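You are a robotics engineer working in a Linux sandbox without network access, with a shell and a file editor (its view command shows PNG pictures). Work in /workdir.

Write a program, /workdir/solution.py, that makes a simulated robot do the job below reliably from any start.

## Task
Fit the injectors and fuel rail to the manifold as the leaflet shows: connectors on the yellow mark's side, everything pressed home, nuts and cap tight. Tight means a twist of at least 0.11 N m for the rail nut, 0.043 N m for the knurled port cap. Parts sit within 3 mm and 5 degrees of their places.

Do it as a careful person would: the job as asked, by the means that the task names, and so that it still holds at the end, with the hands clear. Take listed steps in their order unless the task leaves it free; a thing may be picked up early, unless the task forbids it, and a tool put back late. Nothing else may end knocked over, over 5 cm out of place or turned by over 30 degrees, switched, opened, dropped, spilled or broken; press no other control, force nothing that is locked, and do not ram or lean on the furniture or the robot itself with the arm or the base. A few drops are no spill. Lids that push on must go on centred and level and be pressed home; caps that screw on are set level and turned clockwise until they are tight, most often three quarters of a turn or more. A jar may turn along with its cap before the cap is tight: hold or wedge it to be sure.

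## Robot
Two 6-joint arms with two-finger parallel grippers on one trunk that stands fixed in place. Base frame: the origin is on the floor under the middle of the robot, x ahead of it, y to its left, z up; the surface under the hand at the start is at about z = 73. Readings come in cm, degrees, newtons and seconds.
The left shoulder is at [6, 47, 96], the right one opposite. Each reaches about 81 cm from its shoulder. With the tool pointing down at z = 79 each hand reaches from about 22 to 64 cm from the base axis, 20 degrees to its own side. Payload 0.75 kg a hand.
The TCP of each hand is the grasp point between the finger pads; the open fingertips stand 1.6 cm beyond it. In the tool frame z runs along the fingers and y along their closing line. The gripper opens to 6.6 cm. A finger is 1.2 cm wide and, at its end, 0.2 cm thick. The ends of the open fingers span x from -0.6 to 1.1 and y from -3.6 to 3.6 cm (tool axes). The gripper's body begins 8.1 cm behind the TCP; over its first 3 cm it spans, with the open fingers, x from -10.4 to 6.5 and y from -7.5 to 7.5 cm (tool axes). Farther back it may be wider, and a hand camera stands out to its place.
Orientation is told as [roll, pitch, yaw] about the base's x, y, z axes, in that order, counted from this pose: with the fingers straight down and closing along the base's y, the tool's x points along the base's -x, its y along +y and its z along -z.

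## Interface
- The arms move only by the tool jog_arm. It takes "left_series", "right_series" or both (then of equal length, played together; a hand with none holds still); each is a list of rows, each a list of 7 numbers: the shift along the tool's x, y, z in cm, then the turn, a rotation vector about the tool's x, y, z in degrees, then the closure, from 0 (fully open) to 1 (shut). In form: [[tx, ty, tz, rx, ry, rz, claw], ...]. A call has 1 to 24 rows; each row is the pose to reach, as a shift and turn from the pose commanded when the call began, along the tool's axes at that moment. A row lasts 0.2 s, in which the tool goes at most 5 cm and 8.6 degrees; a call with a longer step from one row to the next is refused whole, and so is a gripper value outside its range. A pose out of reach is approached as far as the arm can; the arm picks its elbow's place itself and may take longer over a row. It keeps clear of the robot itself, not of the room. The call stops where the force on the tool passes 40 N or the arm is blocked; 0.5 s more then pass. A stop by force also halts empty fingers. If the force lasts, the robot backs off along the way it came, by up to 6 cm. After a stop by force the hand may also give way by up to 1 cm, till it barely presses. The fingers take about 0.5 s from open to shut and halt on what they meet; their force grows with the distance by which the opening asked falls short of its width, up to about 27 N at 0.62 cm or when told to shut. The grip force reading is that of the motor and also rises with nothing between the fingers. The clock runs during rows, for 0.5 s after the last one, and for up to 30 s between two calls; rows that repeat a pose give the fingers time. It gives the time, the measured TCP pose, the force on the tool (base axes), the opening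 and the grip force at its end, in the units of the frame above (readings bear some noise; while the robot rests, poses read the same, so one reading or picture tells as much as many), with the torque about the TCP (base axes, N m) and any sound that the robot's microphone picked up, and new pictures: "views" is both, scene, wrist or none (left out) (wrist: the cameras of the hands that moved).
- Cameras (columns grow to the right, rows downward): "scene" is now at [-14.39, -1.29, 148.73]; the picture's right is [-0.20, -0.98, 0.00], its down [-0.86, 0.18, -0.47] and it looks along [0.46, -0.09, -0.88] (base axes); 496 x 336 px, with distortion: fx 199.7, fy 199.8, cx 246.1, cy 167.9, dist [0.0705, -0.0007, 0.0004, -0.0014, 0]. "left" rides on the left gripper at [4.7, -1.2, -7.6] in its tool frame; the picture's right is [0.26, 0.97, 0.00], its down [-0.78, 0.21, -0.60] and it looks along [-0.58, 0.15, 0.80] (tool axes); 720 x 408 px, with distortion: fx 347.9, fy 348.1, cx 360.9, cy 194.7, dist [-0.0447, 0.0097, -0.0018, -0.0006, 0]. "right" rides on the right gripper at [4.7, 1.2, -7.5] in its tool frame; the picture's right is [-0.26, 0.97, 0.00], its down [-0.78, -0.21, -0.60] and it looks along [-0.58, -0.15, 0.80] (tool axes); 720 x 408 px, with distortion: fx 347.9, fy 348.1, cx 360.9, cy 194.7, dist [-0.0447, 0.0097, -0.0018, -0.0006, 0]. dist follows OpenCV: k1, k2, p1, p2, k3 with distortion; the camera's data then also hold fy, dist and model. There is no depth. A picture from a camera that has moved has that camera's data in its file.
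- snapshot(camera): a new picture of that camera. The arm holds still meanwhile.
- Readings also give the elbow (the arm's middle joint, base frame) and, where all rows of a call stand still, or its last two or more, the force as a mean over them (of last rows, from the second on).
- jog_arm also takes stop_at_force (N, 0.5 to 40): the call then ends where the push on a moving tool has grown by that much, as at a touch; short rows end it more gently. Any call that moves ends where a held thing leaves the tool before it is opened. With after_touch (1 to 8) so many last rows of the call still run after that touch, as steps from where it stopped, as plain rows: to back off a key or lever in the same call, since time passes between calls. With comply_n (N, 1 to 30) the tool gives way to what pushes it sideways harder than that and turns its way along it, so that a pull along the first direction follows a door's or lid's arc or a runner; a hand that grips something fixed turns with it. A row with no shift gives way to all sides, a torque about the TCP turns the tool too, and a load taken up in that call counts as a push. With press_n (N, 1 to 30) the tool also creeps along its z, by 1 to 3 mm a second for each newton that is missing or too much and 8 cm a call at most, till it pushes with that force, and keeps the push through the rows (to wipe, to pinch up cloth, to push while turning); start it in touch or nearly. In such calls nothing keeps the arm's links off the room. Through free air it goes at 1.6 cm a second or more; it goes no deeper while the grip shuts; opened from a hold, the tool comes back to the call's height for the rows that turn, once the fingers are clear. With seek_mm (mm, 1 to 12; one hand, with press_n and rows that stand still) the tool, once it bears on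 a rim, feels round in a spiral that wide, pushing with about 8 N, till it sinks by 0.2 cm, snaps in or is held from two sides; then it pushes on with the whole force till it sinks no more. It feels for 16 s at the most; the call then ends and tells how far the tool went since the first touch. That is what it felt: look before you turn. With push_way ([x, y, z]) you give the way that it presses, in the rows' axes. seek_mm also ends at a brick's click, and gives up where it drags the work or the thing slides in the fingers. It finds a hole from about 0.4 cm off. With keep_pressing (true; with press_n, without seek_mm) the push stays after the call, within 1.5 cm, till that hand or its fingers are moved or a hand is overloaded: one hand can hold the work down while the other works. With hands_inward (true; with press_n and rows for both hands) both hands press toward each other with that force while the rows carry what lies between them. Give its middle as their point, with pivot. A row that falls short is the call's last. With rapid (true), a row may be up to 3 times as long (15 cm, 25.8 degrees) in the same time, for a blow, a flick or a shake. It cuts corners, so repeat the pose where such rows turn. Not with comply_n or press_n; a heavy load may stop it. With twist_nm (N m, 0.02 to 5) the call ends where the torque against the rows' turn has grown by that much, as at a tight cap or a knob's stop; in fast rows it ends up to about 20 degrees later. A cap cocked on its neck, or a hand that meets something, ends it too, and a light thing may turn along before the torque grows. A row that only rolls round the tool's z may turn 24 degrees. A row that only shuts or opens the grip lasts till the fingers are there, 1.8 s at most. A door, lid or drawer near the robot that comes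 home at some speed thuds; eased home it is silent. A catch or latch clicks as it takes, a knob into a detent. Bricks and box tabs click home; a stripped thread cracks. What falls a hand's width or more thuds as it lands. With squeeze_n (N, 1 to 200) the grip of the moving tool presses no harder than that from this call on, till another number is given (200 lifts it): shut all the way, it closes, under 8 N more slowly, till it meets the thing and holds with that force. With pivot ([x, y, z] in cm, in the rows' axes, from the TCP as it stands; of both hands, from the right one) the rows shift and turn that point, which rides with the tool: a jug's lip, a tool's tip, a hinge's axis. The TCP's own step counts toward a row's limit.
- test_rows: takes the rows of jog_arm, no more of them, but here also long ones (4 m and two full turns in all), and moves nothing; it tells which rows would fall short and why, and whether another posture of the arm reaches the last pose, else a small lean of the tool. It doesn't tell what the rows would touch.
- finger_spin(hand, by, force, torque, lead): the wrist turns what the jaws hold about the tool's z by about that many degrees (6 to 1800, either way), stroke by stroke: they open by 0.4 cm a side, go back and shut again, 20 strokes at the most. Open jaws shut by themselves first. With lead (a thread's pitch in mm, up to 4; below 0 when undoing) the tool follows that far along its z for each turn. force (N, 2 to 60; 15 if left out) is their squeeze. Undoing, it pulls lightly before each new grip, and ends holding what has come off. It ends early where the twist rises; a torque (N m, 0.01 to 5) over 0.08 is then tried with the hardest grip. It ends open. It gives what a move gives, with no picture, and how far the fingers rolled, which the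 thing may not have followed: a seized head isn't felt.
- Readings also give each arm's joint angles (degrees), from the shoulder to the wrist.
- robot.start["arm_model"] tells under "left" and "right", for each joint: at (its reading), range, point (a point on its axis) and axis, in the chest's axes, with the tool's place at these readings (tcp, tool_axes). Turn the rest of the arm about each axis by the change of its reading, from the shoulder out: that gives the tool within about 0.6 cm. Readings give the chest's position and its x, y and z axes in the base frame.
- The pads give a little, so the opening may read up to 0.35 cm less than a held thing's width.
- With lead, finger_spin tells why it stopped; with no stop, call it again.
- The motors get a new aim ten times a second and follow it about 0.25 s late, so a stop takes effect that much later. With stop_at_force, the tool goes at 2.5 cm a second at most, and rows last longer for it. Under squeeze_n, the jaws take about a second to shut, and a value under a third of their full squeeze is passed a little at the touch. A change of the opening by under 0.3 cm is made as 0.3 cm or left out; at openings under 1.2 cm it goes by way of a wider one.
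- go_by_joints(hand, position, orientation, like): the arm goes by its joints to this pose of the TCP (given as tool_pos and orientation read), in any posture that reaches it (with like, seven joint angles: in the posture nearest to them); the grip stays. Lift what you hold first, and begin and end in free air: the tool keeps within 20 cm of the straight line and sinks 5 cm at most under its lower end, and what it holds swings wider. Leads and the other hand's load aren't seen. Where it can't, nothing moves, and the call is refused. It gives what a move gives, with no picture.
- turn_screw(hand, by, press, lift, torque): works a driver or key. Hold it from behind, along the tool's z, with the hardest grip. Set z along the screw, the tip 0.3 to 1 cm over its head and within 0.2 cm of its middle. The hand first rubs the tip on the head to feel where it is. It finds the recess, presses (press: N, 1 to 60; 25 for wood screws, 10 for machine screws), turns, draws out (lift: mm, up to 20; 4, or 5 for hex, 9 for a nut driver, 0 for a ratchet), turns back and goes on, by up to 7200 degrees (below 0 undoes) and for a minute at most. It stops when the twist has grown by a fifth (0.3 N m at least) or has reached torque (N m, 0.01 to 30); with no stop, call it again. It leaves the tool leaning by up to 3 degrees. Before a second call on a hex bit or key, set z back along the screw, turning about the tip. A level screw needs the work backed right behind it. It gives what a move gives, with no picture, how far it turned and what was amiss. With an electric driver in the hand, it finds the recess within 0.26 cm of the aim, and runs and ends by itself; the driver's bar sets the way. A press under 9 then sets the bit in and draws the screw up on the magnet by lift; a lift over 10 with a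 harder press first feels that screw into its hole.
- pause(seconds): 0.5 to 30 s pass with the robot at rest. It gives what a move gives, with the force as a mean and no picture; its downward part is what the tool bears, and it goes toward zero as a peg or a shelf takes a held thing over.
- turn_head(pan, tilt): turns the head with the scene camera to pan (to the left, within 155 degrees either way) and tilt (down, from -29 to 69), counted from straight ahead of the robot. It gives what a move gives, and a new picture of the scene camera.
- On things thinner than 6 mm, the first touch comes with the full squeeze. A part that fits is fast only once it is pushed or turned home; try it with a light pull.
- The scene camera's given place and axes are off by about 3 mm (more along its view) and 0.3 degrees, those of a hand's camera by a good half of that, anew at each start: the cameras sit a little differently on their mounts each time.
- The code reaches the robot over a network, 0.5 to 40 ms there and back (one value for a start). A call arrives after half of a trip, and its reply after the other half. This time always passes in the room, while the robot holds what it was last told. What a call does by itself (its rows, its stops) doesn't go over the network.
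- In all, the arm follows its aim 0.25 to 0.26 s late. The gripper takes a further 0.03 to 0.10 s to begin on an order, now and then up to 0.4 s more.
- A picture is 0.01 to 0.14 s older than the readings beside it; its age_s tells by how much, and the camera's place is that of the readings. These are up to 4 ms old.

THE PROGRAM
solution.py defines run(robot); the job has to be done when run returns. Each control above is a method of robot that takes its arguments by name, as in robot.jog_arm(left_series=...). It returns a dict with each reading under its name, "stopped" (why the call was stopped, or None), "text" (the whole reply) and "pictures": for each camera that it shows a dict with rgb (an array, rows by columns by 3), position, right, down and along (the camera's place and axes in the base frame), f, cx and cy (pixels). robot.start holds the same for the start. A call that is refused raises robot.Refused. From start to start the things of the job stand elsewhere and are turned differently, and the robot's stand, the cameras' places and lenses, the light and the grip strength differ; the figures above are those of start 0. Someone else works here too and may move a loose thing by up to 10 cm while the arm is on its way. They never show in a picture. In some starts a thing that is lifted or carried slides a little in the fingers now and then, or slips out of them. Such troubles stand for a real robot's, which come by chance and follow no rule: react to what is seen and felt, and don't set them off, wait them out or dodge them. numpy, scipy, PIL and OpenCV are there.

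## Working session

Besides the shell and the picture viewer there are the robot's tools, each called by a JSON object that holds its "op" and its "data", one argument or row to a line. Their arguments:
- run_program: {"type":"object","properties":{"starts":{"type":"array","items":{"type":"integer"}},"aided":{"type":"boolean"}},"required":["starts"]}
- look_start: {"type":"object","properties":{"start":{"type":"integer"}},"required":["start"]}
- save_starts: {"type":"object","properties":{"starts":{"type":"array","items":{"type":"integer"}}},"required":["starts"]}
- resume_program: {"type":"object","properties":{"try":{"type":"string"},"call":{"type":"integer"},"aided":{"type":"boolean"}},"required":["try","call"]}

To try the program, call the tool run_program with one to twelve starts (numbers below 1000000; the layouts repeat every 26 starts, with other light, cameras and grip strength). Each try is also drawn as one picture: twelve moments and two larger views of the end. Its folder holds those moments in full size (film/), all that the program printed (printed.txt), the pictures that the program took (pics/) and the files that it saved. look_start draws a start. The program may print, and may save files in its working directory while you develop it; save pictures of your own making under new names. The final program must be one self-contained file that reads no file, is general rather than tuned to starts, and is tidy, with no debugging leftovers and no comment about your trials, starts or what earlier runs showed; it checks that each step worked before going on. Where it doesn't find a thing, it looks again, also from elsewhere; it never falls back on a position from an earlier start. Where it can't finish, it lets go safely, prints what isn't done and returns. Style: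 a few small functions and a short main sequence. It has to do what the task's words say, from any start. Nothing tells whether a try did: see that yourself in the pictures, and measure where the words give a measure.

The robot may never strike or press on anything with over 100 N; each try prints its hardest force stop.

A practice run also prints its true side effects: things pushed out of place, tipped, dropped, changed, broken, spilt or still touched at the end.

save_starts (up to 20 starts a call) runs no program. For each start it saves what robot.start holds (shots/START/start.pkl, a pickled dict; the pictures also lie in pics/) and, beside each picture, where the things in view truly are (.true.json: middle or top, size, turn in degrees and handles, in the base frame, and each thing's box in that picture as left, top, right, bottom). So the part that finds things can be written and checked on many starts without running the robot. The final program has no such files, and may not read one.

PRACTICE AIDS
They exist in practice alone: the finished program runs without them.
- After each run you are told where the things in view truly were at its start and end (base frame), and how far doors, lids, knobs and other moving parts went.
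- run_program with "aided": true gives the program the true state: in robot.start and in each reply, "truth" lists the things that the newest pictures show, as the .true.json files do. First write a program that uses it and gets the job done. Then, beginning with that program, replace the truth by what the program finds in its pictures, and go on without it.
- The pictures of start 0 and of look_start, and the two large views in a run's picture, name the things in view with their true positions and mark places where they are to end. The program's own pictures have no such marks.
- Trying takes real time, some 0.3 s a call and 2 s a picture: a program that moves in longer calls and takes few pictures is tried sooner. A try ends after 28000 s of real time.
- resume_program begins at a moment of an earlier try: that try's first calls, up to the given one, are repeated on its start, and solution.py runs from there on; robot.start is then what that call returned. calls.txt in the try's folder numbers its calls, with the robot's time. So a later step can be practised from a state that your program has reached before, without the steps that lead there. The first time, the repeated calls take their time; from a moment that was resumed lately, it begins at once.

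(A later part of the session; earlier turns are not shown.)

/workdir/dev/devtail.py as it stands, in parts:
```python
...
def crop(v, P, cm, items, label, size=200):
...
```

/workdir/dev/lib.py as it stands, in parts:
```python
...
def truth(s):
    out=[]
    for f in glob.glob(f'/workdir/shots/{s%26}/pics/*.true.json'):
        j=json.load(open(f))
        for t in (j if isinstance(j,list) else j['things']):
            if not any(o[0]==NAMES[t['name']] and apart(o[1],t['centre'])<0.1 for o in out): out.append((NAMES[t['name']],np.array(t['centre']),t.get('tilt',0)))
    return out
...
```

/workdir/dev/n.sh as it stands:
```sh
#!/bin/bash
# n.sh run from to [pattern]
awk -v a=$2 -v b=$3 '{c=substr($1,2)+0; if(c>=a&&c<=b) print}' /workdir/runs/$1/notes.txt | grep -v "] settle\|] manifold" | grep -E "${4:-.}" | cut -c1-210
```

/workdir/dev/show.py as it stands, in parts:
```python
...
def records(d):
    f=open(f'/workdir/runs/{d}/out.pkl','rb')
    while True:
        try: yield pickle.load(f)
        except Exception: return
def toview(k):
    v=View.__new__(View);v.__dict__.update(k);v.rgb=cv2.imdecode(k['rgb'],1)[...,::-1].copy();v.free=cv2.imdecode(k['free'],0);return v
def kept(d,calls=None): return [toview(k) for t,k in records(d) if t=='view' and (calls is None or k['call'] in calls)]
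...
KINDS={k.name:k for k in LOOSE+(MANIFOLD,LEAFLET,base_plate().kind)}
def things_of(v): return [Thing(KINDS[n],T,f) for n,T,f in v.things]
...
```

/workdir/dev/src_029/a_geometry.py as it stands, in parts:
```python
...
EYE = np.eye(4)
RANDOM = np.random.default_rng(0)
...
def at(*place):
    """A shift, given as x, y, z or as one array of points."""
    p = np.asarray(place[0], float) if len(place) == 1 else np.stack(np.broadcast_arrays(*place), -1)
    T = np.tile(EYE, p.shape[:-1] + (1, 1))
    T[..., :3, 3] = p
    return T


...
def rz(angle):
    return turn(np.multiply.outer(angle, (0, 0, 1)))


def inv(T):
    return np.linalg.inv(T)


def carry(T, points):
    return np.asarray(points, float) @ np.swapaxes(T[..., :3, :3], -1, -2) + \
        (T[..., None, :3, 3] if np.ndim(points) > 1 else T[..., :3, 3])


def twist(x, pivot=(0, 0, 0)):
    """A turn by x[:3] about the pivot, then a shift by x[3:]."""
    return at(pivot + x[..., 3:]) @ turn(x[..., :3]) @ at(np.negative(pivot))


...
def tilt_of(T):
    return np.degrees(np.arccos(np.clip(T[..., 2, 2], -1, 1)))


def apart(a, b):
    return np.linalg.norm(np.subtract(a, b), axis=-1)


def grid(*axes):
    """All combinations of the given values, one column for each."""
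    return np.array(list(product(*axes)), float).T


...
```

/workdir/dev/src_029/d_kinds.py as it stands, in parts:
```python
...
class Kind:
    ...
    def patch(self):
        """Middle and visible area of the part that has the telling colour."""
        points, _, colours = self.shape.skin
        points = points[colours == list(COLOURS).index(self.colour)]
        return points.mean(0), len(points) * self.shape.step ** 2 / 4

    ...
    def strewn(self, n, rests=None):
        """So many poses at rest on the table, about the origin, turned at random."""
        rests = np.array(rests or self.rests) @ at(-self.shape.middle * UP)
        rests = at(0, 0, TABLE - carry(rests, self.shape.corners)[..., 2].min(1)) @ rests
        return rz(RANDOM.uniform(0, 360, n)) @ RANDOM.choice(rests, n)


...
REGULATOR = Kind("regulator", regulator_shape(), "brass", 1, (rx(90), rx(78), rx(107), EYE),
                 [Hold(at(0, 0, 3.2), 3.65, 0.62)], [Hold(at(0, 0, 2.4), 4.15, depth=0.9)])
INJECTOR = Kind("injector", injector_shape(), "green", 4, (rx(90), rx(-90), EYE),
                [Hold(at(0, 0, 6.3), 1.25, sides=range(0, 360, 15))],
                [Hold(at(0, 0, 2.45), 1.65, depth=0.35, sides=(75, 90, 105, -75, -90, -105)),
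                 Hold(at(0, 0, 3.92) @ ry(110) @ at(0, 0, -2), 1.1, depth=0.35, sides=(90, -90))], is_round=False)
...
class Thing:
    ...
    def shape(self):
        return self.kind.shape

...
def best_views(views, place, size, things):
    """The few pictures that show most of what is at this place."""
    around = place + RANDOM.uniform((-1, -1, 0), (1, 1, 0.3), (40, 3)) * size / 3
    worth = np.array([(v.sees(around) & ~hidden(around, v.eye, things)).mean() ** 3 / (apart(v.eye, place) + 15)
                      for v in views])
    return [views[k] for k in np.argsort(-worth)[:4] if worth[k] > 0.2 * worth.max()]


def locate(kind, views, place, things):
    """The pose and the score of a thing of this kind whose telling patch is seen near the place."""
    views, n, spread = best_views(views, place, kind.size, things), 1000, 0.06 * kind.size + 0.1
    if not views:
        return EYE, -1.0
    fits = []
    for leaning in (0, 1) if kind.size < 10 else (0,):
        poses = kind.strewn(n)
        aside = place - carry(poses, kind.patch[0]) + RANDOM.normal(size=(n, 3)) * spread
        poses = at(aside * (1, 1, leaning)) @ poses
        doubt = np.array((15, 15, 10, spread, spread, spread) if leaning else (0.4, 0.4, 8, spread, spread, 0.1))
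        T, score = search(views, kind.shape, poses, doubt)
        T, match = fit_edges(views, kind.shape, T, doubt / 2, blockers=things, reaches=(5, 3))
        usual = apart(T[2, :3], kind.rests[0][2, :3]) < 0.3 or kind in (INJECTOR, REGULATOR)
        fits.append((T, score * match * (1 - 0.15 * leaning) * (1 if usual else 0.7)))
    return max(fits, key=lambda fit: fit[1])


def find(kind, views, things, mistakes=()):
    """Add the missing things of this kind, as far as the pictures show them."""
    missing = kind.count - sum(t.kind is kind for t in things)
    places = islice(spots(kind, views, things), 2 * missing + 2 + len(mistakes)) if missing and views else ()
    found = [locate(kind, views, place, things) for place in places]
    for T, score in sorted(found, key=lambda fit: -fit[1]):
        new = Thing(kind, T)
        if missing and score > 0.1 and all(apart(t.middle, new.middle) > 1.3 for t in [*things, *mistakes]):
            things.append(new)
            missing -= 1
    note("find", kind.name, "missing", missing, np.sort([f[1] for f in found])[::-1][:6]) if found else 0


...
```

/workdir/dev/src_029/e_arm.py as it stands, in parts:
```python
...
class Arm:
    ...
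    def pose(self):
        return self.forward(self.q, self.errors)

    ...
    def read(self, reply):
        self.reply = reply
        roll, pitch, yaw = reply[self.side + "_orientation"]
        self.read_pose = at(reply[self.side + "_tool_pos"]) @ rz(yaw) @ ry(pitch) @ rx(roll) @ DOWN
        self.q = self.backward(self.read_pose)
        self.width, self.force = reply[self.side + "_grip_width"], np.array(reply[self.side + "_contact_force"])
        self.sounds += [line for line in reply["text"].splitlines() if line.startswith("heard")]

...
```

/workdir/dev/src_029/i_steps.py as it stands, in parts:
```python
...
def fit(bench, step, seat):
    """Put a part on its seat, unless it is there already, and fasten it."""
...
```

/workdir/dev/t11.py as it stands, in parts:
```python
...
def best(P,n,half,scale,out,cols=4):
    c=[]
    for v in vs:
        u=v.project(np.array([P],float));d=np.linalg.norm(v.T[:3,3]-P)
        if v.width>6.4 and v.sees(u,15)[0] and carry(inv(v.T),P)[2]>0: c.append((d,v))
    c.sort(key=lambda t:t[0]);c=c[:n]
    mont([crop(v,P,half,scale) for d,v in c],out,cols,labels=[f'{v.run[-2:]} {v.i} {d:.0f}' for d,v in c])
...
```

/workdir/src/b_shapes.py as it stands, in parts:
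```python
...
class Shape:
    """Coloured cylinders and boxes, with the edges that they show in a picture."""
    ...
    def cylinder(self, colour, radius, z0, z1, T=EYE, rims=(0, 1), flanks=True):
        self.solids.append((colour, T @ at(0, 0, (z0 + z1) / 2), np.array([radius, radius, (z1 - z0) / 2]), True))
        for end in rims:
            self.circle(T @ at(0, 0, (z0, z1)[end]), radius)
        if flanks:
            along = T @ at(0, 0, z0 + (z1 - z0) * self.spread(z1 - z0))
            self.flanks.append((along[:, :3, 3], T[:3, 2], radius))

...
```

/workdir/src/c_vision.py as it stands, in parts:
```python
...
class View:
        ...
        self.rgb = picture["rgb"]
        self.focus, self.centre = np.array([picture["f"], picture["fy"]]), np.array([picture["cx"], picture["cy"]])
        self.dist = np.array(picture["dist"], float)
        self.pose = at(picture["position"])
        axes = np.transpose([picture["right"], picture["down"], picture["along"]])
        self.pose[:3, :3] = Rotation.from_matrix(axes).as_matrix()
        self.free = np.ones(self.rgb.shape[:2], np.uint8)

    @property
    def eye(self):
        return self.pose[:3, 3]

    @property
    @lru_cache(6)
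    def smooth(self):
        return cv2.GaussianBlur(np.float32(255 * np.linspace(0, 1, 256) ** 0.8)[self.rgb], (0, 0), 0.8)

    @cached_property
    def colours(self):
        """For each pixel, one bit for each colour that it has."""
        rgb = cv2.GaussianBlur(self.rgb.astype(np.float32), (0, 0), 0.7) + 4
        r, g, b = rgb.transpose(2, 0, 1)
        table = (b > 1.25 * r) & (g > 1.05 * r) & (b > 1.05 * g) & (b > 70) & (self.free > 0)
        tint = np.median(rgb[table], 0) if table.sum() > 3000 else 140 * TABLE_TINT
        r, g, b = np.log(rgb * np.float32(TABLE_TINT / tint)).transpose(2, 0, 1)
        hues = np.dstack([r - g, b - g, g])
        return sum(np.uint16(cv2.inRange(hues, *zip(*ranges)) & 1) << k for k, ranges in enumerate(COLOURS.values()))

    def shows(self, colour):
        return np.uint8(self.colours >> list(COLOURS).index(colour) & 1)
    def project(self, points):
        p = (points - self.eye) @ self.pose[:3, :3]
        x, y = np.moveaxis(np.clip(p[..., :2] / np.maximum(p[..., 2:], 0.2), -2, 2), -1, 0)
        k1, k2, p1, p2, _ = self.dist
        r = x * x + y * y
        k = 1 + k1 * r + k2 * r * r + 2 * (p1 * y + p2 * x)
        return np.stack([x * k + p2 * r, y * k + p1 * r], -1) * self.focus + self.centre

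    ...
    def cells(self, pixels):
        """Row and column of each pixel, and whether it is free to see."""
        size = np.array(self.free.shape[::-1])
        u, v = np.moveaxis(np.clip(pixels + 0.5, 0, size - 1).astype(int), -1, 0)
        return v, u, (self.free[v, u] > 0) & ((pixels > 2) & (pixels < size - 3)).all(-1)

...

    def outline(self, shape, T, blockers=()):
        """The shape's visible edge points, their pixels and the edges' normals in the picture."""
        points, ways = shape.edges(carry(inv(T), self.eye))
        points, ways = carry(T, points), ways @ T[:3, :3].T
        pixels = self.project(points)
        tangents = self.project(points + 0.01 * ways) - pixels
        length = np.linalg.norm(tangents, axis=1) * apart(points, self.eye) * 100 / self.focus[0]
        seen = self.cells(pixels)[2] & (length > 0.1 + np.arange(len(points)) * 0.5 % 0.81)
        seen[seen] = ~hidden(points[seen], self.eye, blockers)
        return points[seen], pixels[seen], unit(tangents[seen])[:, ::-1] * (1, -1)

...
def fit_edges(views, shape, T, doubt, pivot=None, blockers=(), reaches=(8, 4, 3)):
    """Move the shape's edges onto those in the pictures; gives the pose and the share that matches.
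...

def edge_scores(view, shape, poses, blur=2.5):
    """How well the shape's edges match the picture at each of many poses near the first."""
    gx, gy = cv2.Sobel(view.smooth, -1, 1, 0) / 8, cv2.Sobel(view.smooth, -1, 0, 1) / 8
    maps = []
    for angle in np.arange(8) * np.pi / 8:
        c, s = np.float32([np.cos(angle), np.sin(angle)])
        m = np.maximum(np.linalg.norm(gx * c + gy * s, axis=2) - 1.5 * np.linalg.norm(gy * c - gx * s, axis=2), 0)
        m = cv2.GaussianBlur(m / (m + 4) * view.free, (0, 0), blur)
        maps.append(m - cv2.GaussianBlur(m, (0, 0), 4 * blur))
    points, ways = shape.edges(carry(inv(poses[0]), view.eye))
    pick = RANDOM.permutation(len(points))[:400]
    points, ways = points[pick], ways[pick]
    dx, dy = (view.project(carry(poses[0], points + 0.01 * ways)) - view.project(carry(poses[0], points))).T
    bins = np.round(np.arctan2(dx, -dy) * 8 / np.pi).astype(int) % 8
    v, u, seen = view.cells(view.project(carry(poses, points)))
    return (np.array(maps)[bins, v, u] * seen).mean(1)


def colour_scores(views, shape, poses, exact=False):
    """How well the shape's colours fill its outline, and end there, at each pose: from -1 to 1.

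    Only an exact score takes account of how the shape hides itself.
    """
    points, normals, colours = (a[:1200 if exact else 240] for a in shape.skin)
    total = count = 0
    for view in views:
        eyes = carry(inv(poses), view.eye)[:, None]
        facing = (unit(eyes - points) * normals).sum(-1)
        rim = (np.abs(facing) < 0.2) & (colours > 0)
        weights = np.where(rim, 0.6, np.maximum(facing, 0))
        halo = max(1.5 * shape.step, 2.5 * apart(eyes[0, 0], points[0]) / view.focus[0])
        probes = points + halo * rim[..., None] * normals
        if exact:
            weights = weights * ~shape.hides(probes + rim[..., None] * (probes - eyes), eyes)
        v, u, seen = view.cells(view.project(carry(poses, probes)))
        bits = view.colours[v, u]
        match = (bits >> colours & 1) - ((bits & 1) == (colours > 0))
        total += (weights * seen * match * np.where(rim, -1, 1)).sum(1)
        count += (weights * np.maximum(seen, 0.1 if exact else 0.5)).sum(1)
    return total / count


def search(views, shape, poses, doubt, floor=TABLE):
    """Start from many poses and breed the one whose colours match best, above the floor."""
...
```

View /workdir/v/o.jpg

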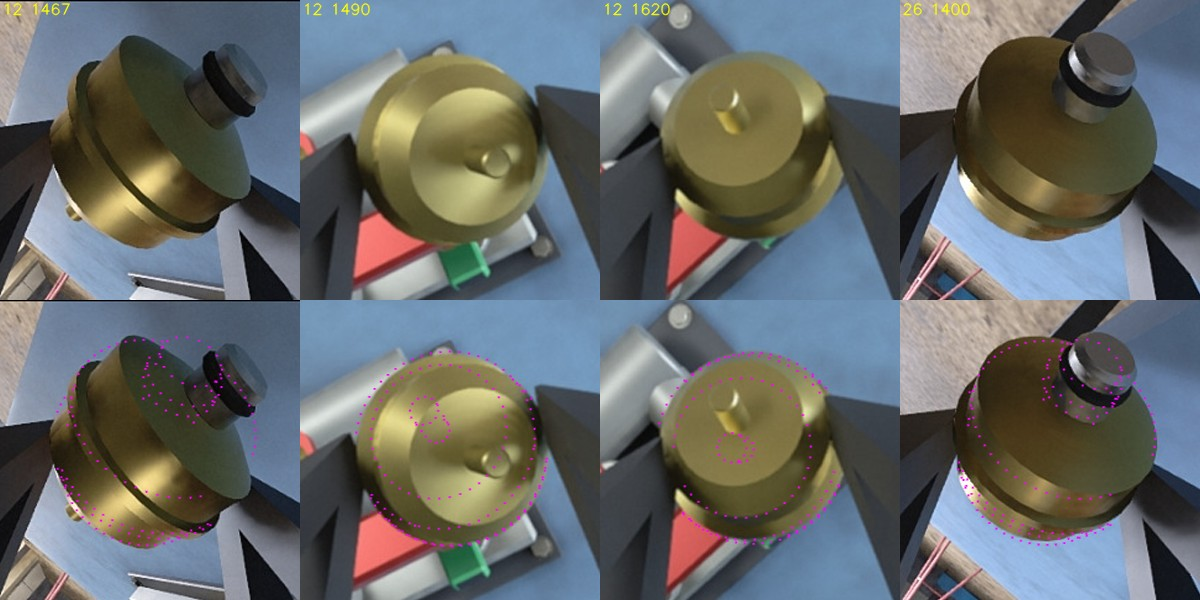

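```bash
cd /workdir; cat > dev/t55.py <<'EOF'
exec(open('/workdir/dev/show.py').read().split("if __name")[0])
def reg(p):
    s = Shape(0.2)
    s.cylinder("grey", p[0], 0.12, p[4], rims=(0,1)); s.cylinder("grey", p[12], 0, 0.12, rims=(0,),flanks=False)
    s.cylinder("dark", p[1], p[2], p[3])
    s.cylinder("brass", p[5], p[13], p[6])
    s.cylinder("brass", 2.07, p[7], p[8])
    s.cylinder("brass", p[9], p[6], p[10], rims=(1,), flanks=False)
    s.cylinder("brass", p[11], p[10], 5.15)
    return s
p=np.array([.52,.66,.3,.56,1.3,1.81,3.55,2.27,2.53,1.3,4.05,.24,.4,1.3])
V=[];P=[]
for seq in pickle.load(open('dev/hand.pkl','rb')):
    if seq[0]['held']=='regulator':
        v=toview(seq[0]);T=v.tool@inv(v.grip);s=reg(p);M=carry(T,s.middle)
        st=twist(RANDOM.normal(size=(3000,6))*(22,22,22,.15,.15,.15),M)@T
        sc=colour_scores([v],s,st)
        fits=[fit_edges([v],s,T0,(8,.25),reaches=(12,8,4,3)) for T0 in st[np.argsort(-sc)[:40]]]
        T,m=max(fits,key=lambda f:f[1]);print(np.sort([f[1] for f in fits])[::-1][:12],tilt_of(T));V.append(v);P.append(T)
for it in range(3):
    for i in range(len(p)):
        def f(d):
            q=p.copy();q[i]+=d;s=reg(q);return np.mean([fit_edges([v],s,T,(1,.05),reaches=(3,3))[1] for v,T in zip(V,P)])
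        ds=np.array([-.16,-.08,-.03,0,.03,.08,.16])/(1+it);p[i]+=ds[np.argmax([f(d)-.02*abs(d) for d in ds])]
    s=reg(p);r=[fit_edges([v],s,T,(2,.1),reaches=(4,3)) for v,T in zip(V,P)];P=[x[0] for x in r];print(p,[round(x[1],2) for x in r])
A=[crop(v,carry(T,s.middle),3.0,380,[(s,T)]) for v,T in zip(V,P)]
cv2.imwrite('v/o.jpg',np.hstack(A)[...,::-1],[1,90])
EOF
time python3 dev/t55.py
cat > dev/mkinsp.py <<'EOF'
exec(open('/workdir/dev/show.py').read().split("if __name")[0])
import re
out=[]
for d in sorted(sum((glob.glob('runs/'+a+'*') for a in sys.argv[1:]),[])):
    vs=[k for t,k in records(d[5:]) if t=='view'];seen=[]
    for l in open(d+'/notes.txt'):
        m=re.match(r'\[(\d+)\] inspect (\w+) (\S+) \[([^]]*)\]',l)
        if not m: continue
        c=int(m[1]);ks=[k for k in vs if k['call']<=c][-2:];P=np.array(m[4].split(),float)
        if any(n==m[2] and apart(P,Q)<0.5 for n,Q in seen) and m[2]!='regulator': continue
        seen.append((m[2],P));out.append((d[5:],c,m[2],P,ks))
pickle.dump(out,open('dev/insp.pkl','wb'));print(len(out))
EOF
python3 dev/mkinsp.py 029
```

```text
[0.5  0.48 0.48 0.48 0.48 0.48 0.48 0.47 0.47 0.45 0.45 0.43] 52.42438154256056
[0.41 0.38 0.38 0.37 0.37 0.36 0.36 0.36 0.36 0.36 0.35 0.35] 26.085433978175807
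[0.41 0.39 0.38 0.38 0.38 0.37 0.37 0.37 0.37 0.36 0.36 0.36] 23.025967980354793
[0.48 0.47 0.47 0.47 0.47 0.47 0.47 0.47 0.46 0.46 0.46 0.46] 74.01173077007932
[0.44 0.66 0.33 0.48 1.38 1.81 3.55 2.24 2.5  1.27 4.05 0.21 0.56 1.3 ] [np.float64(0.56), np.float64(0.42), np.float64(0.42), np.float64(0.57)]
[0.44 0.68 0.41 0.44 1.38 1.81 3.51 2.24 2.5  1.27 4.05 0.21 0.58 1.3 ] [np.float64(0.57), np.float64(0.4), np.float64(0.43), np.float64(0.65)]
[0.44 0.68 0.44 0.43 1.38 1.81 3.48 2.24 2.5  1.24 4.05 0.22 0.58 1.3 ] [np.float64(0.59), np.float64(0.41), np.float64(0.46), np.float64(0.66)]
164
real	0m15.177s
user	0m14.883s
sys	0m0.492s
```

View /workdir/v/o.jpg

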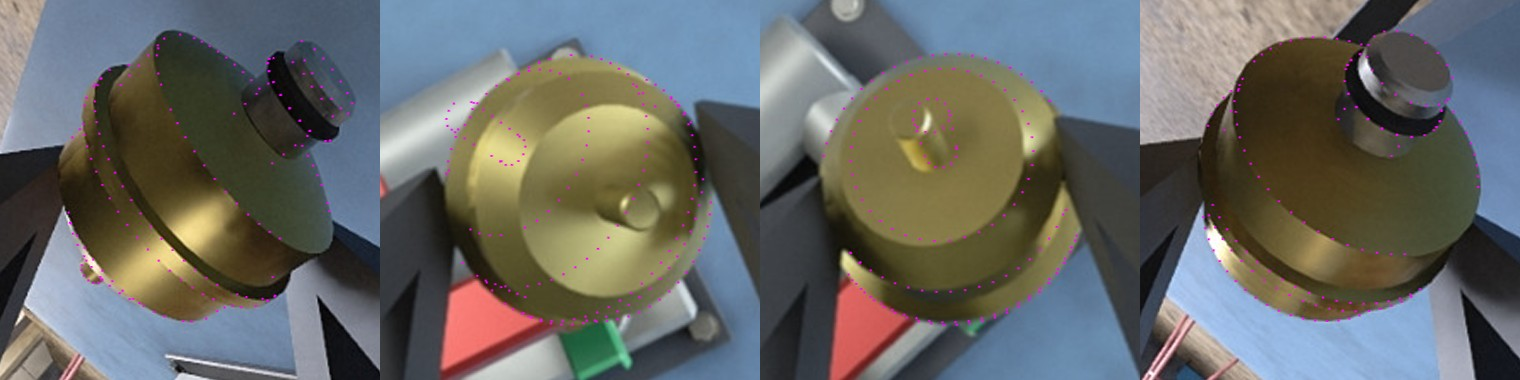

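```bash
cd /workdir; cat > dev/t56.py <<'EOF'
exec(open('/workdir/dev/show.py').read().split("if __name")[0])
A=[]
for v in kept('029_start12',[1490,1620]):
    T=v.tool@inv(v.grip);u=v.project(carry(T,REGULATOR.shape.middle)[None])[0].round().astype(int);print(u,v.width)
    im=cv2.resize(np.pad(v.rgb,((100,100),(100,100),(0,0)))[u[1]:u[1]+200,u[0]:u[0]+200],None,fx=3.6,fy=3.6,interpolation=cv2.INTER_CUBIC);A.append(im)
cv2.imwrite('v/o.jpg',np.hstack(A)[...,::-1],[1,90])
EOF
python3 dev/t56.py; dev/n.sh 029_start12 1590 1640 | cut -c1-170
```

```text
[365 149] 4.0
[364 143] 3.45
[1602] find regulator missing 0 [0.54 0.14 0.05]
[1606] inspect regulator 0.21 [ 78.4  -55.48  75.06] 89.6 | true [75.1, -56.3] z [71.5, 78.5] tilt 107 yaw 81 mine-true [0.8 0.4 0.1]
[1606] plan regulator right direct cost 0.56 0.19 pitch 30.0 top True hold 0
[1608] hover 0.4 0.41 [-0.17  0.08 -0.14] [-0.18  1.12  1.8 ]
[1610] hover 0.39 0.34 [-0.05 -0.01 -0.05] [-0.26  1.34  0.18]
[1616] shut 3.45 31.0 [ 0.03  0.02 -0.  ] [-0.22  0.03 -0.33]
[1620] SLID 1 [0.39 0.67 0.62] [0.53 1.1  1.03] [-0.25  0.   -0.4 ] [  1.14 -19.83   0.52]
[1620]    in hand | true [41.5, -39.5] z [88.6, 95.3] tilt 18 yaw -74 mine-true [0.7 0.5 0. ]
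[1623] in hand 0 [0.69 0.69 0.25] [1.11 1.11 0.45] [-0.01 -0.   -0.02] [0.39 0.2  0.03]
[1623]    in hand | true [41.5, -39.5] z [87.3, 92.7] tilt 1 yaw -73 mine-true [0.8 0.5 0. ]
[1628] in hand 0 [0.67 0.68 0.29] [1.13 1.14 0.51] [0.01 0.   0.04] [ 0.35 -2.81  0.02]
[1628]    in hand | true [41.6, -39.3] z [85.7, 90.9] tilt 1 yaw -73 mine-true [0.7 0.5 0. ]
[1628] lowered [ 0.   -0.02  0.75] [-2.8  0.6 10.8]
[1632]    ! jog_arm heard: snap
[1632] push 6.0 [ 1. 12. 17.] [0.47 0.67 0.75] [-0.15 -0.03] [-0.7 -0.7 23.4]
[1636] DONE regulator | true [41.5, -39.3] z [85.1, 90.3] tilt 0 yaw -75 mine-true [ 0.8  0.5 -0. ]
[1636] CHECKPOINT before cap cpu 196
[1640] inspect cap 0.51 [ 50.65 -55.74  72.95] 1.5 | true [49.8, -56.2] z [73.0, 74.5] tilt 0 yaw -130 mine-true [ 0.8  0.4 -0.1]
[1640] plan cap right direct cost 0.02 0.28 pitch 22.5 top True hold 0
```

View /workdir/v/o.jpg

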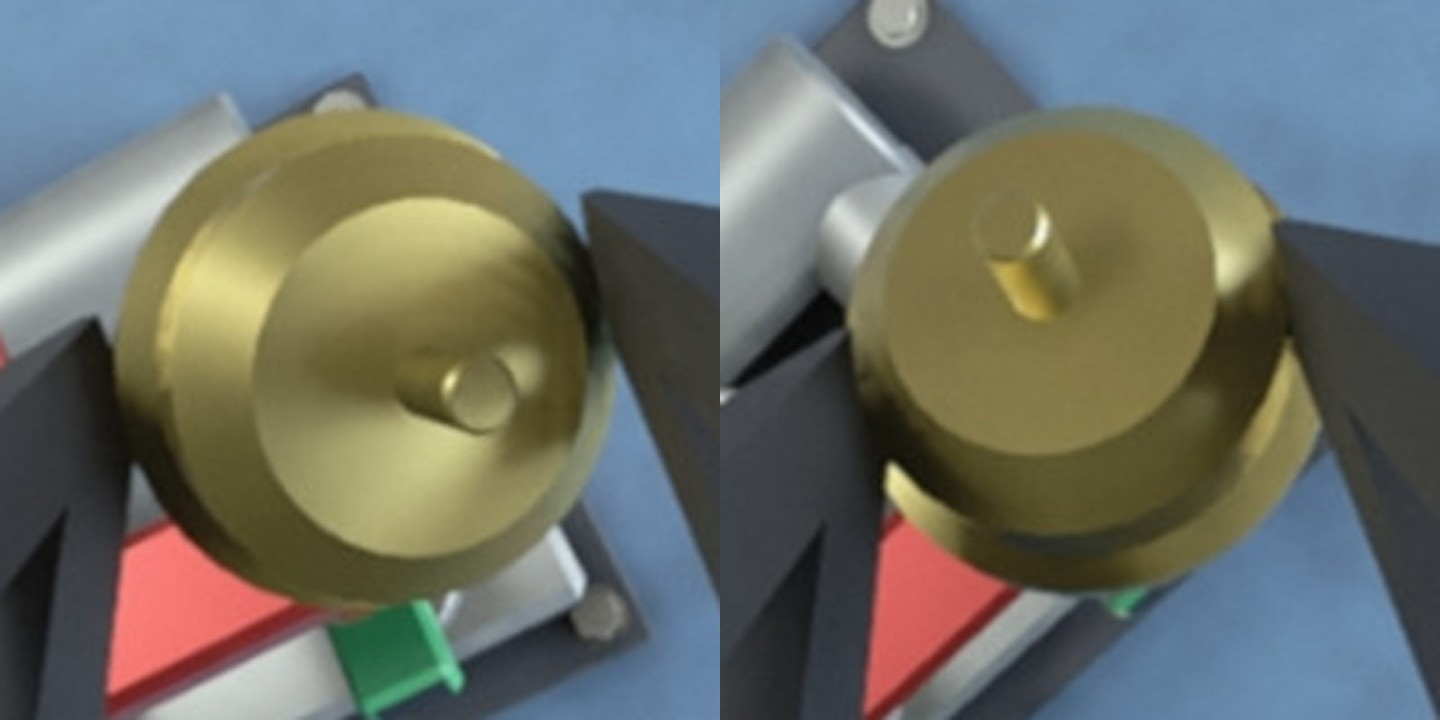

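```bash
cd /workdir; python3 - <<'EOF'
p='src/c_vision.py';s=open(p).read()
old=s[s.index("def edge_scores"):s.index("def colour_scores")]
new='''def edge_scores(view, shape, poses):
    """How well the shape's edges match the picture at each of many poses near the first."""
    points, _, normals = view.outline(shape, poses[0], anywhere=True)
    pick = RANDOM.permutation(len(points))[:400]
    bins = np.round(np.arctan2(normals[pick, 1], normals[pick, 0]) * 8 / np.pi).astype(int) % 8
    v, u, seen = view.cells(view.project(carry(poses @ inv(poses[0]), points[pick])))
    return (view.edge_maps[bins, v, u] * seen).sum(1) / (len(pick) + 20)


'''
s=s.replace(old,new)
s=s.replace('''    @cached_property
    def colours(self):''','''    @property
    @lru_cache(3)
    def edge_maps(self):
        """For each of eight directions, a blurred map of the edges across it."""
        gx, gy = cv2.Sobel(self.smooth, -1, 1, 0) / 8, cv2.Sobel(self.smooth, -1, 0, 1) / 8
        xx, xy, yy = (np.einsum("ijk,ijk->ij", a, b) for a, b in ((gx, gx), (gx, gy), (gy, gy)))
        slopes = [np.sqrt(np.abs(c * c * xx + 2 * c * s * xy + s * s * yy))
                  for c, s in np.float32(rz(np.arange(8) * 22.5)[:, :2, 0])]
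        edges = np.maximum(slopes - 1.5 * np.roll(slopes, 4, 0), 0)
        maps = [cv2.GaussianBlur(edge / (edge + 4) * self.free, (0, 0), 2.5) for edge in edges]
        return np.array([near - cv2.blur(near, (31, 31)) for near in maps])

    @cached_property
    def colours(self):''')
s=s.replace("def outline(self, shape, T, blockers=()):","def outline(self, shape, T, blockers=(), anywhere=False):")
s=s.replace("seen = self.cells(pixels)[2] & (length","seen = (self.cells(pixels)[2] | anywhere) & (length")
open(p,'w').write(s)
p='src/d_kinds.py';s=open(p).read()
old=s[s.index("def locate"):s.index("def find(")]
new='''def resting_fits(kind, views, middle):
    """The few resting poses about this middle whose edges match the pictures best."""
    steps = np.linspace(-0.1, 0.1, 9) * min(kind.size, 6)
    groups = at(middle * (1, 1, 0) + grid(steps, steps, (0,)).T) @ kind.strewn(120)[:, None]
    scores = np.array([sum(edge_scores(view, kind.shape, poses) for view in views) for poses in groups])
    return [groups[k, scores[k].argmax()] for k in np.argsort(-scores.max(1))[:5]]


def locate(kind, views, place, things, thorough=False):
    """The pose and the score of a thing of this kind whose telling patch is seen near the place."""
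    views, n, spread = best_views(views, place, kind.size, things), 1000, 0.06 * kind.size + 0.1
    if not views:
        return EYE, -1.0
    doubts, starts, fits = np.array([(0.4, 0.4, 8, spread, spread, 0.1), (15, 15, 10, spread, spread, spread)]), [], []
    for leaning in (0, 1) if kind.size < 10 else (0,):
        poses = kind.strewn(n)
        aside = place - carry(poses, kind.patch[0]) + RANDOM.normal(size=(n, 3)) * spread
        starts.append((search(views, kind.shape, at(aside * (1, 1, leaning)) @ poses, doubts[leaning])[0], leaning))
    if thorough:
        starts += [(T, 0) for T in resting_fits(kind, views, carry(starts[0][0], kind.shape.middle))]
    for T, leaning in starts:
        T, match = fit_edges(views, kind.shape, T, doubts[leaning] / 2, blockers=things, reaches=(7, 5, 3)[not thorough:])
        usual = apart(T[2, :3], kind.rests[0][2, :3]) < 0.3 or kind in (INJECTOR, REGULATOR)
        score = colour_scores(views, kind.shape, T[None], exact=True)[0]
        fits.append((T, score * match * (1 - 0.15 * leaning) * (1 if usual else 0.7)))
        DBG.append((T, leaning, match, score))  # dbg
    return max(fits, key=lambda fit: fit[1])


'''
s=s.replace(old,new);open(p,'w').write(s)
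EOF
cat > dev/t57.py <<'EOF'
exec(open('/workdir/dev/show.py').read().split("if __name")[0])
cv2.setNumThreads(1)
OFF={'1':(-.3,-.1),'4':(.7,.33),'5':(.6,.35),'8':(.75,.1),'12':(.8,.5),'22':(.45,.1),'26':(.9,1.)}
out=[]
for run,c,kind,P,ks in pickle.load(open('dev/insp.pkl','rb')):
    if kind not in sys.argv[2:]: continue
    views=[toview(k) for k in ks];K=KINDS[kind];things=things_of(views[-1])
    mine=[t for t in things if t.kind is K]
    if not mine: continue
    th=min(mine,key=lambda t:apart(t.pose[:3,3],P));DBG=[];t0=time.process_time()
    T,score=locate(K,views,carry(th.pose,K.patch[0]),[t for t in things if t is not th],True)
    M=carry(T,K.shape.middle)
    ts=[t for v in views for t in v.truth if t['name'].endswith(kind)]
    t=min(ts,key=lambda t:apart(t['centre'],M)) if ts else None
    e=M-t['centre']-(*OFF[run.split('start')[1]],0) if t else np.full(3,99.)
    out.append((run,c,kind,t,DBG,e))
    bad=not t or np.linalg.norm(e)>0.5 or abs(tilt_of(T)-t['tilt'])>5 or score<0.3
    if bad or kind=='regulator': print(run[9:],c,kind,'%.2f'%score,e,'tilt %.0f'%tilt_of(T),t and (t['tilt'],t['yaw']),'az %.0f'%np.degrees(np.arctan2(T[1,2],T[0,2])),' '.join('%.2f/%.2f'%d[2:] for d in DBG[:4]),'%.1fs'%(time.process_time()-t0))
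pickle.dump(out,open(f'dev/ins{sys.argv[1]}.pkl','wb'))
EOF
time (python3 dev/t57.py 0 injector rail regulator > /tmp/a.txt & python3 dev/t57.py 1 seal nut cap spacer > /tmp/b.txt; wait); cat /tmp/a.txt /tmp/b.txt
```

```text
1 111 regulator 0.07 [  8.42 -10.14  -0.2 ] tilt 110 (90, 127.0) az 75 0.07/0.66 0.12/0.68 0.10/0.19 0.09/0.36 2.0s
12 110 regulator 0.06 [ -1.61 -24.67  -0.05] tilt 78 (90, -180.0) az -92 0.08/0.73 0.09/0.74 0.12/0.23 0.12/0.24 2.5s
12 1244 regulator 0.07 [ -2.88 -25.61   0.42] tilt 0 (90, -180.0) az -117 0.10/0.60 0.11/0.71 0.16/0.44 0.16/0.44 1.7s
12 1254 regulator 0.44 [ 0.15 -0.04 -0.03] tilt 90 (90, -180.0) az 0 0.28/0.69 0.22/0.69 0.64/0.69 0.49/0.32 1.9s
12 1312 regulator 0.25 [-0.21 -0.02  0.42] tilt 0 (90, -180.0) az 164 0.29/0.69 0.31/0.67 0.33/0.66 0.36/0.70 1.9s
12 1318 regulator 0.50 [ 0.05  0.02 -0.14] tilt 90 (90, -180.0) az 0 0.22/0.63 0.20/0.63 0.67/0.75 0.67/0.75 1.9s
12 1328 regulator 0.03 [-29.74   9.74  -0.09] tilt 107 (90, -180.0) az -32 0.12/0.22 0.12/0.13 0.12/0.23 0.16/0.08 2.2s
12 1392 regulator 0.47 [ 0.05 -0.02 -0.08] tilt 90 (90, -180.0) az 0 0.30/0.62 0.28/0.64 0.67/0.70 0.67/0.70 2.6s
12 1453 regulator 0.45 [ 0.08 -0.02 -0.09] tilt 90 (90, -180.0) az 0 0.23/0.64 0.31/0.65 0.66/0.68 0.37/0.71 2.6s
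12 1478 regulator 0.27 [ 0.02 -0.13 -0.28] tilt 78 (45, 100.0) az -102 0.33/0.80 0.35/0.77 0.34/0.67 0.35/0.67 2.6s
12 1534 regulator 0.01 [-36.55  15.03   0.09] tilt 90 (107, 81.0) az 20 0.14/0.10 0.15/-0.08 0.13/-0.04 0.16/-0.09 2.5s
12 1544 regulator 0.06 [-55.07  53.41   0.07] tilt 90 (107, 81.0) az -47 0.15/0.39 0.15/0.32 0.14/0.09 0.17/0.32 2.5s
12 1606 regulator 0.53 [-0.06 -0.13 -0.07] tilt 107 (107, 81.0) az -169 0.27/0.74 0.66/0.80 0.66/0.80 0.37/0.64 1.9s
22 437 injector 0.27 [ 0.15 -0.02  0.05] tilt 7 (7, -119.0) az 1 0.39/0.38 0.55/0.58 0.35/0.40 0.34/0.40 2.4s
26 1384 regulator 0.37 [0.07 0.12 0.06] tilt 107 (107, 168.0) az -137 0.18/0.63 0.27/0.66 0.41/0.60 0.56/0.65 1.7s
26 1411 regulator 0.00 [83.56 70.06 72.87] tilt 107 (78, -114.0) az 127 0.01/0.09 0.00/0.13 0.03/-0.10 0.03/-0.36 2.0s
26 1646 regulator 0.05 [74.81 97.02 73.  ] tilt 78 (78, -112.0) az -6 0.13/0.31 0.15/0.33 0.16/0.16 0.18/0.16 1.9s
26 1656 regulator 0.06 [ 76.03 103.87  73.12] tilt 78 (78, -112.0) az 37 0.13/0.49 0.14/0.47 0.14/0.09 0.15/0.29 1.7s
26 1666 regulator 0.03 [75.18 92.01 73.26] tilt 68 (78, -112.0) az -51 0.09/0.29 0.14/0.26 0.17/0.03 0.11/0.26 1.7s
26 1676 regulator 0.03 [ 79.24 119.87  72.91] tilt 107 (78, -112.0) az -88 0.11/0.21 0.12/0.11 0.13/0.03 0.12/0.26 2.1s
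26 1687 regulator 0.05 [ 72.91 111.79  72.94] tilt 90 (78, -112.0) az 138 0.18/0.22 0.16/0.20 0.24/0.22 0.24/0.23 2.1s
26 1697 regulator 0.03 [73.53 96.51 73.03] tilt 78 (78, -112.0) az 55 0.14/0.16 0.11/0.15 0.17/0.15 0.18/0.12 1.8s
26 1818 regulator 0.05 [ 75.4  119.71  72.98] tilt 108 (78, -112.0) az -80 0.16/0.32 0.13/0.24 0.20/0.11 0.21/0.11 2.5s
26 1828 regulator 0.04 [ 79.03 123.03  74.01] tilt 112 (78, -112.0) az 171 0.15/0.20 0.14/0.33 0.17/0.02 0.16/0.02 2.4s
26 1838 regulator 0.04 [ 79.52 121.44  72.97] tilt 90 (78, -112.0) az 2 0.13/0.24 0.14/0.25 0.21/0.17 0.22/0.15 2.0s
4 322 injector 0.13 [-2.69 -1.91 -0.92] tilt 90 (61, 88.0) az -30 0.28/0.48 0.29/0.47 0.26/0.07 0.30/0.30 2.0s
4 539 injector 0.13 [-2.94 -0.99 -4.49] tilt 91 (89, -27.0) az 144 0.30/0.43 0.30/0.41 0.29/0.25 0.54/0.22 2.5s
4 549 injector 0.20 [-1.15  0.27 -4.54] tilt 89 (89, -27.0) az 176 0.40/0.51 0.30/0.48 0.68/0.23 0.40/-0.05 2.4s
4 553 injector 0.07 [-3.59  0.82 -2.4 ] tilt 14 (0, -91.0) az -43 0.00/0.58 0.23/0.35 0.41/-0.09 0.38/-0.03 2.1s
4 558 injector 0.31 [-0.2   0.05  0.2 ] tilt 96 (90, -54.0) az 59 0.10/0.40 0.50/0.74 0.14/-0.20 0.14/-0.20 2.0s
4 612 injector 0.22 [ 0.79  2.11 -1.8 ] tilt 0 (89, -27.0) az -75 0.27/0.52 0.33/0.57 0.79/0.28 0.83/0.07 0.9s
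4 622 injector 0.14 [-2.4  -1.58 -4.39] tilt 90 (89, -27.0) az 128 0.27/0.50 0.27/0.54 0.30/0.11 0.34/0.21 1.0s
4 626 injector 0.11 [ 2.27 -1.05 -0.81] tilt 90 (61, 88.0) az 75 0.22/0.48 0.25/0.43 0.23/0.16 0.21/0.02 2.1s
4 636 injector 0.12 [ 0.27 -1.04  1.2 ] tilt 91 (0, -91.0) az 104 0.26/0.42 0.29/0.48 0.34/-0.23 0.31/-0.22 1.9s
4 646 injector 0.18 [ 2.06 -2.92 -0.86] tilt 90 (61, 88.0) az -177 0.27/0.49 0.26/0.46 0.30/0.37 0.30/0.38 2.0s
4 656 injector 0.09 [ 0.58 -2.05 -0.94] tilt 90 (61, 88.0) az 44 0.20/0.46 0.20/0.50 0.26/0.02 0.26/-0.02 1.8s
4 667 injector 0.21 [ 5.11  1.27 -4.46] tilt 90 (89, -27.0) az 97 0.00/0.52 0.52/0.44 0.57/0.36 0.00/0.48 0.8s
4 671 injector 0.22 [-2.66 -5.35 -0.95] tilt 91 (61, 88.0) az -104 0.45/0.49 0.26/0.45 0.28/-0.03 0.28/0.06 2.3s
4 682 injector 0.17 [-0.27  2.7  -5.34] tilt 89 (0, -90.0) az -143 0.30/0.59 0.31/0.49 0.39/0.11 0.33/0.26 1.3s
4 692 injector 0.15 [-0.41 -2.24 -5.82] tilt 89 (0, -90.0) az 111 0.27/0.55 0.29/0.51 0.44/-0.17 0.40/-0.07 2.5s
4 696 injector 0.11 [ 2.79 -0.8  -0.9 ] tilt 90 (61, 88.0) az -117 0.15/0.53 0.25/0.51 0.18/0.12 0.21/0.44 2.1s
4 706 injector 0.11 [ 1.55  0.64 -4.31] tilt 90 (89, -27.0) az 115 0.25/0.44 0.27/0.48 0.32/0.19 0.31/0.19 1.7s
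4 716 injector 0.18 [ 2.52  0.63 -4.45] tilt 90 (89, -27.0) az 80 0.00/0.45 0.26/0.59 0.61/0.06 0.00/0.28 0.9s
4 726 injector 0.21 [-1.97 -6.69 -0.86] tilt 90 (61, 88.0) az 111 0.00/0.46 0.36/0.47 0.00/0.31 0.00/0.31 0.8s
4 736 injector 0.11 [ 2.16 -1.15  0.59] tilt 104 (61, 88.0) az 64 0.22/0.42 0.27/0.47 0.29/0.20 0.22/0.00 1.8s
4 746 injector 0.12 [-1.   -1.33 -2.98] tilt 1 (0, -90.0) az -49 0.23/0.50 0.24/0.50 0.21/-0.01 0.26/0.23 1.8s
4 756 injector 0.20 [-1.01 -3.03 -4.49] tilt 89 (89, -27.0) az 102 0.53/0.37 0.32/0.50 0.29/0.17 0.28/0.17 2.1s
4 761 injector 0.11 [0.12 0.67 1.26] tilt 112 (0, -91.0) az -167 0.30/0.35 0.26/0.50 0.00/0.31 0.32/0.19 2.3s
4 765 injector 0.11 [-3.51 -0.88 -4.45] tilt 90 (89, -27.0) az 90 0.18/0.27 0.22/0.44 0.25/0.13 0.24/0.16 2.5s
4 769 injector 0.20 [-5.64 -2.68 -0.88] tilt 90 (61, 88.0) az 159 0.36/0.56 0.14/0.14 0.00/0.48 0.00/0.45 1.2s
4 779 injector 0.15 [-2.14 -2.52 -4.2 ] tilt 89 (89, -27.0) az 134 0.29/0.52 0.27/0.50 0.30/0.06 0.30/0.06 2.4s
4 789 injector 0.12 [ 2.64 -2.07 -4.53] tilt 90 (89, -27.0) az 108 0.26/0.48 0.21/0.49 0.25/0.29 0.27/0.30 2.3s
4 799 injector 0.23 [-1.91  1.2  -4.46] tilt 90 (89, -27.0) az 90 0.31/0.33 0.20/0.33 0.22/0.18 0.28/-0.09 1.8s
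4 809 injector 0.14 [0.59 2.52 0.08] tilt 72 (89, -27.0) az -153 0.36/0.35 0.28/0.59 0.31/0.20 0.33/0.09 1.9s
4 819 injector 0.18 [-0.65  1.01 -5.8 ] tilt 91 (0, -90.0) az 104 0.37/0.48 0.30/0.41 0.18/0.12 0.18/0.13 2.0s
4 830 injector 0.32 [-3.5  -2.12 -0.86] tilt 90 (61, 88.0) az -89 0.29/0.51 0.30/0.63 0.32/0.37 0.26/0.15 1.2s
4 888 injector 0.14 [ 0.51 -0.07 -0.9 ] tilt 90 (61, 88.0) az 1 0.26/0.52 0.24/0.52 0.26/-0.13 0.23/0.19 2.0s
4 898 injector 0.16 [-0.42 -2.74 -5.59] tilt 91 (0, -90.0) az 107 0.28/0.57 0.29/0.48 0.35/-0.08 0.28/0.02 1.9s
5 87 regulator 0.55 [-0.05 -0.08 -0.08] tilt 90 (90, 0.0) az 180 0.62/0.89 0.62/0.89 0.62/0.89 0.62/0.89 2.0s
12 854 nut 0.28 [-0.04 -0.05 -0.06] tilt 0 (0, 84.0) az -64 0.68/0.41 0.49/0.34 0.65/0.41 0.65/0.41 1.4s
22 103 nut 0.26 [-1.74 42.12 -0.01] tilt 180 (0, -97.0) az 176 0.46/0.75 0.50/0.81 0.46/0.72 0.44/0.73 0.8s
22 107 nut 0.11 [-1.54 41.07  0.39] tilt 90 (0, -97.0) az 163 0.41/0.37 0.19/0.72 0.43/0.38 0.40/0.38 1.3s
22 119 nut 0.35 [-2.11 40.5   0.3 ] tilt 90 (0, -97.0) az -96 0.62/0.81 0.27/0.81 0.79/0.09 0.79/0.04 0.7s
22 127 nut 0.33 [-1.98 40.92  0.48] tilt 89 (0, -97.0) az -122 0.61/0.78 0.21/0.80 0.71/0.03 0.74/0.03 0.6s
26 243 seal 0.29 [-0.02  0.08  0.01] tilt 0 (0, -151.0) az -5 0.51/0.56 0.52/0.68 0.51/0.55 0.51/0.57 1.1s
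26 354 seal 0.00 [-1.53 -7.12  0.43] tilt 91 (0, -140.0) az -177 0.02/0.31 0.00/0.35 0.02/-0.01 0.02/-0.02 1.1s
4 108 cap 0.20 [18.18 16.2  -0.1 ] tilt 0 (0, -164.0) az -43 0.38/0.52 0.35/0.53 0.38/0.40 0.35/0.40 1.1s
5 271 seal 0.00 [-31.2    5.8   -3.32] tilt 90 (0, -51.0) az -31 0.15/0.00 0.16/0.00 0.31/0.00 0.31/0.00 1.2s
5 350 seal 0.06 [-14.52   0.32  -0.98] tilt 86 (0, -51.0) az 132 0.42/0.11 0.37/0.29 0.31/0.16 0.29/0.16 1.2s
5 384 seal 0.00 [-27.91  -0.47  -3.35] tilt 90 (0, -51.0) az -125 0.11/0.00 0.24/0.00 0.22/0.00 0.21/0.00 1.4s
5 438 seal 0.02 [-14.51  -7.46  -3.26] tilt 90 (0, 36.0) az -159 0.07/0.37 0.00/0.41 0.00/0.31 0.00/0.31 0.7s
5 448 seal 0.03 [-13.19  -0.04  -1.22] tilt 75 (0, -51.0) az 8 0.08/0.34 0.27/0.21 0.03/0.11 0.03/-0.15 1.5s
5 458 seal 0.15 [-14.38  -0.33  -1.68] tilt 90 (0, -51.0) az 173 0.00/0.33 0.83/0.30 0.00/0.30 0.00/0.22 0.7s
5 510 seal 0.06 [-13.42  -8.51  -3.08] tilt 90 (0, 36.0) az 172 0.81/0.10 0.28/0.06 0.80/0.08 0.82/0.10 1.2s
5 520 seal 0.05 [-13.74   0.93  -3.35] tilt 90 (0, -51.0) az -121 0.14/0.37 0.40/0.18 0.34/0.11 0.23/0.15 0.6s
5 581 seal 0.04 [-12.79   2.03  -3.37] tilt 90 (0, -51.0) az 75 0.11/0.38 0.10/0.24 0.16/0.31 0.15/0.32 1.4s
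5 669 seal 0.16 [-13.3   -0.36  -2.7 ] tilt 91 (0, -51.0) az -8 0.81/0.08 0.78/0.34 0.00/0.21 0.00/0.23 0.5s
5 720 seal 0.10 [-13.29  -0.12  -2.06] tilt 92 (0, -51.0) az -9 0.16/0.06 0.78/0.22 0.23/-0.13 0.24/-0.12 1.1s
5 738 seal 0.04 [-13.14  -7.2   -1.2 ] tilt 82 (0, 36.0) az -6 0.18/0.17 0.32/0.23 0.16/-0.08 0.09/-0.08 1.1s
5 756 seal 0.11 [-14.12   0.14  -3.36] tilt 90 (0, -51.0) az 175 0.22/0.28 0.48/0.24 0.00/0.19 0.74/0.21 1.0s
5 879 seal 0.16 [99. 99. 99.] tilt 90 None az 172 0.47/0.50 0.31/0.40 0.36/0.49 0.40/0.50 0.5s
5 1118 seal 0.15 [-12.97  -0.21  -3.26] tilt 96 (0, -51.0) az 172 0.69/0.14 0.80/0.32 0.25/-0.02 0.23/-0.03 0.6s
real	3m14.107s
user	4m38.632s
sys	0m0.938s
```

```bash
cd /workdir; cat > dev/t58.py <<'EOF'
exec(open('/workdir/dev/show.py').read().split("if __name")[0])
A=[]
for run,c,kind,P,ks in pickle.load(open('dev/insp.pkl','rb')):
    for r,cc,Q,cm in (('4',322,(48.3,10.2,74.7),7),('4',626,(48.3,10.2,74.7),7),('22',103,None,3),('4',108,None,3)):
        if run=='029_start'+r and c==cc:
            for k in ks: A.append(crop(toview(k),Q or P,cm,380))
            print(r,P)
cv2.imwrite('v/o.jpg',np.vstack([np.hstack(A[:4]),np.hstack(A[4:])])[...,::-1],[1,90])
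for s in range(26):
    print(s,[(n,c.round(0).tolist(),t) for n,c,t in truth(s) if t not in (0,90) and abs(t-90)>2 and t>2], [t for n,c,t in truth(s) if n=='regulator'])
EOF
python3 dev/t58.py
```

```text
22 [51.73 17.53 74.19]
4 [ 53.61 -20.2   73.04]
4 [53.56  6.49 73.94]
4 [50.52  5.18 73.92]
0 [('injector', [55.0, 13.0, 74.0], 98), ('regulator', [48.0, 17.0, 75.0], 107)] [107]
1 [] [90]
2 [] [90]
3 [] [90]
4 [('injector', [48.0, 10.0, 75.0], 61)] [90]
5 [] [90]
6 [] [90]
7 [] [90]
8 [('regulator', [53.0, 15.0, 75.0], 78)] [78]
9 [] [90]
10 [] [90]
11 [('regulator', [31.0, 8.0, 75.0], 107)] [107]
12 [] [90]
13 [('injector', [41.0, 9.0, 74.0], 72)] [90]
14 [] [90]
15 [] [90]
16 [('regulator', [40.0, 17.0, 75.0], 107)] [107]
17 [] [90]
18 [('injector', [56.0, 18.0, 74.0], 99)] [90]
19 [] [90]
20 [] [90]
21 [('injector', [47.0, 9.0, 74.0], 86)] [90]
22 [('injector', [52.0, 30.0, 77.0], 7)] [90]
23 [] [90]
24 [] [90]
25 [('regulator', [43.0, 16.0, 75.0], 78)] [78]
```

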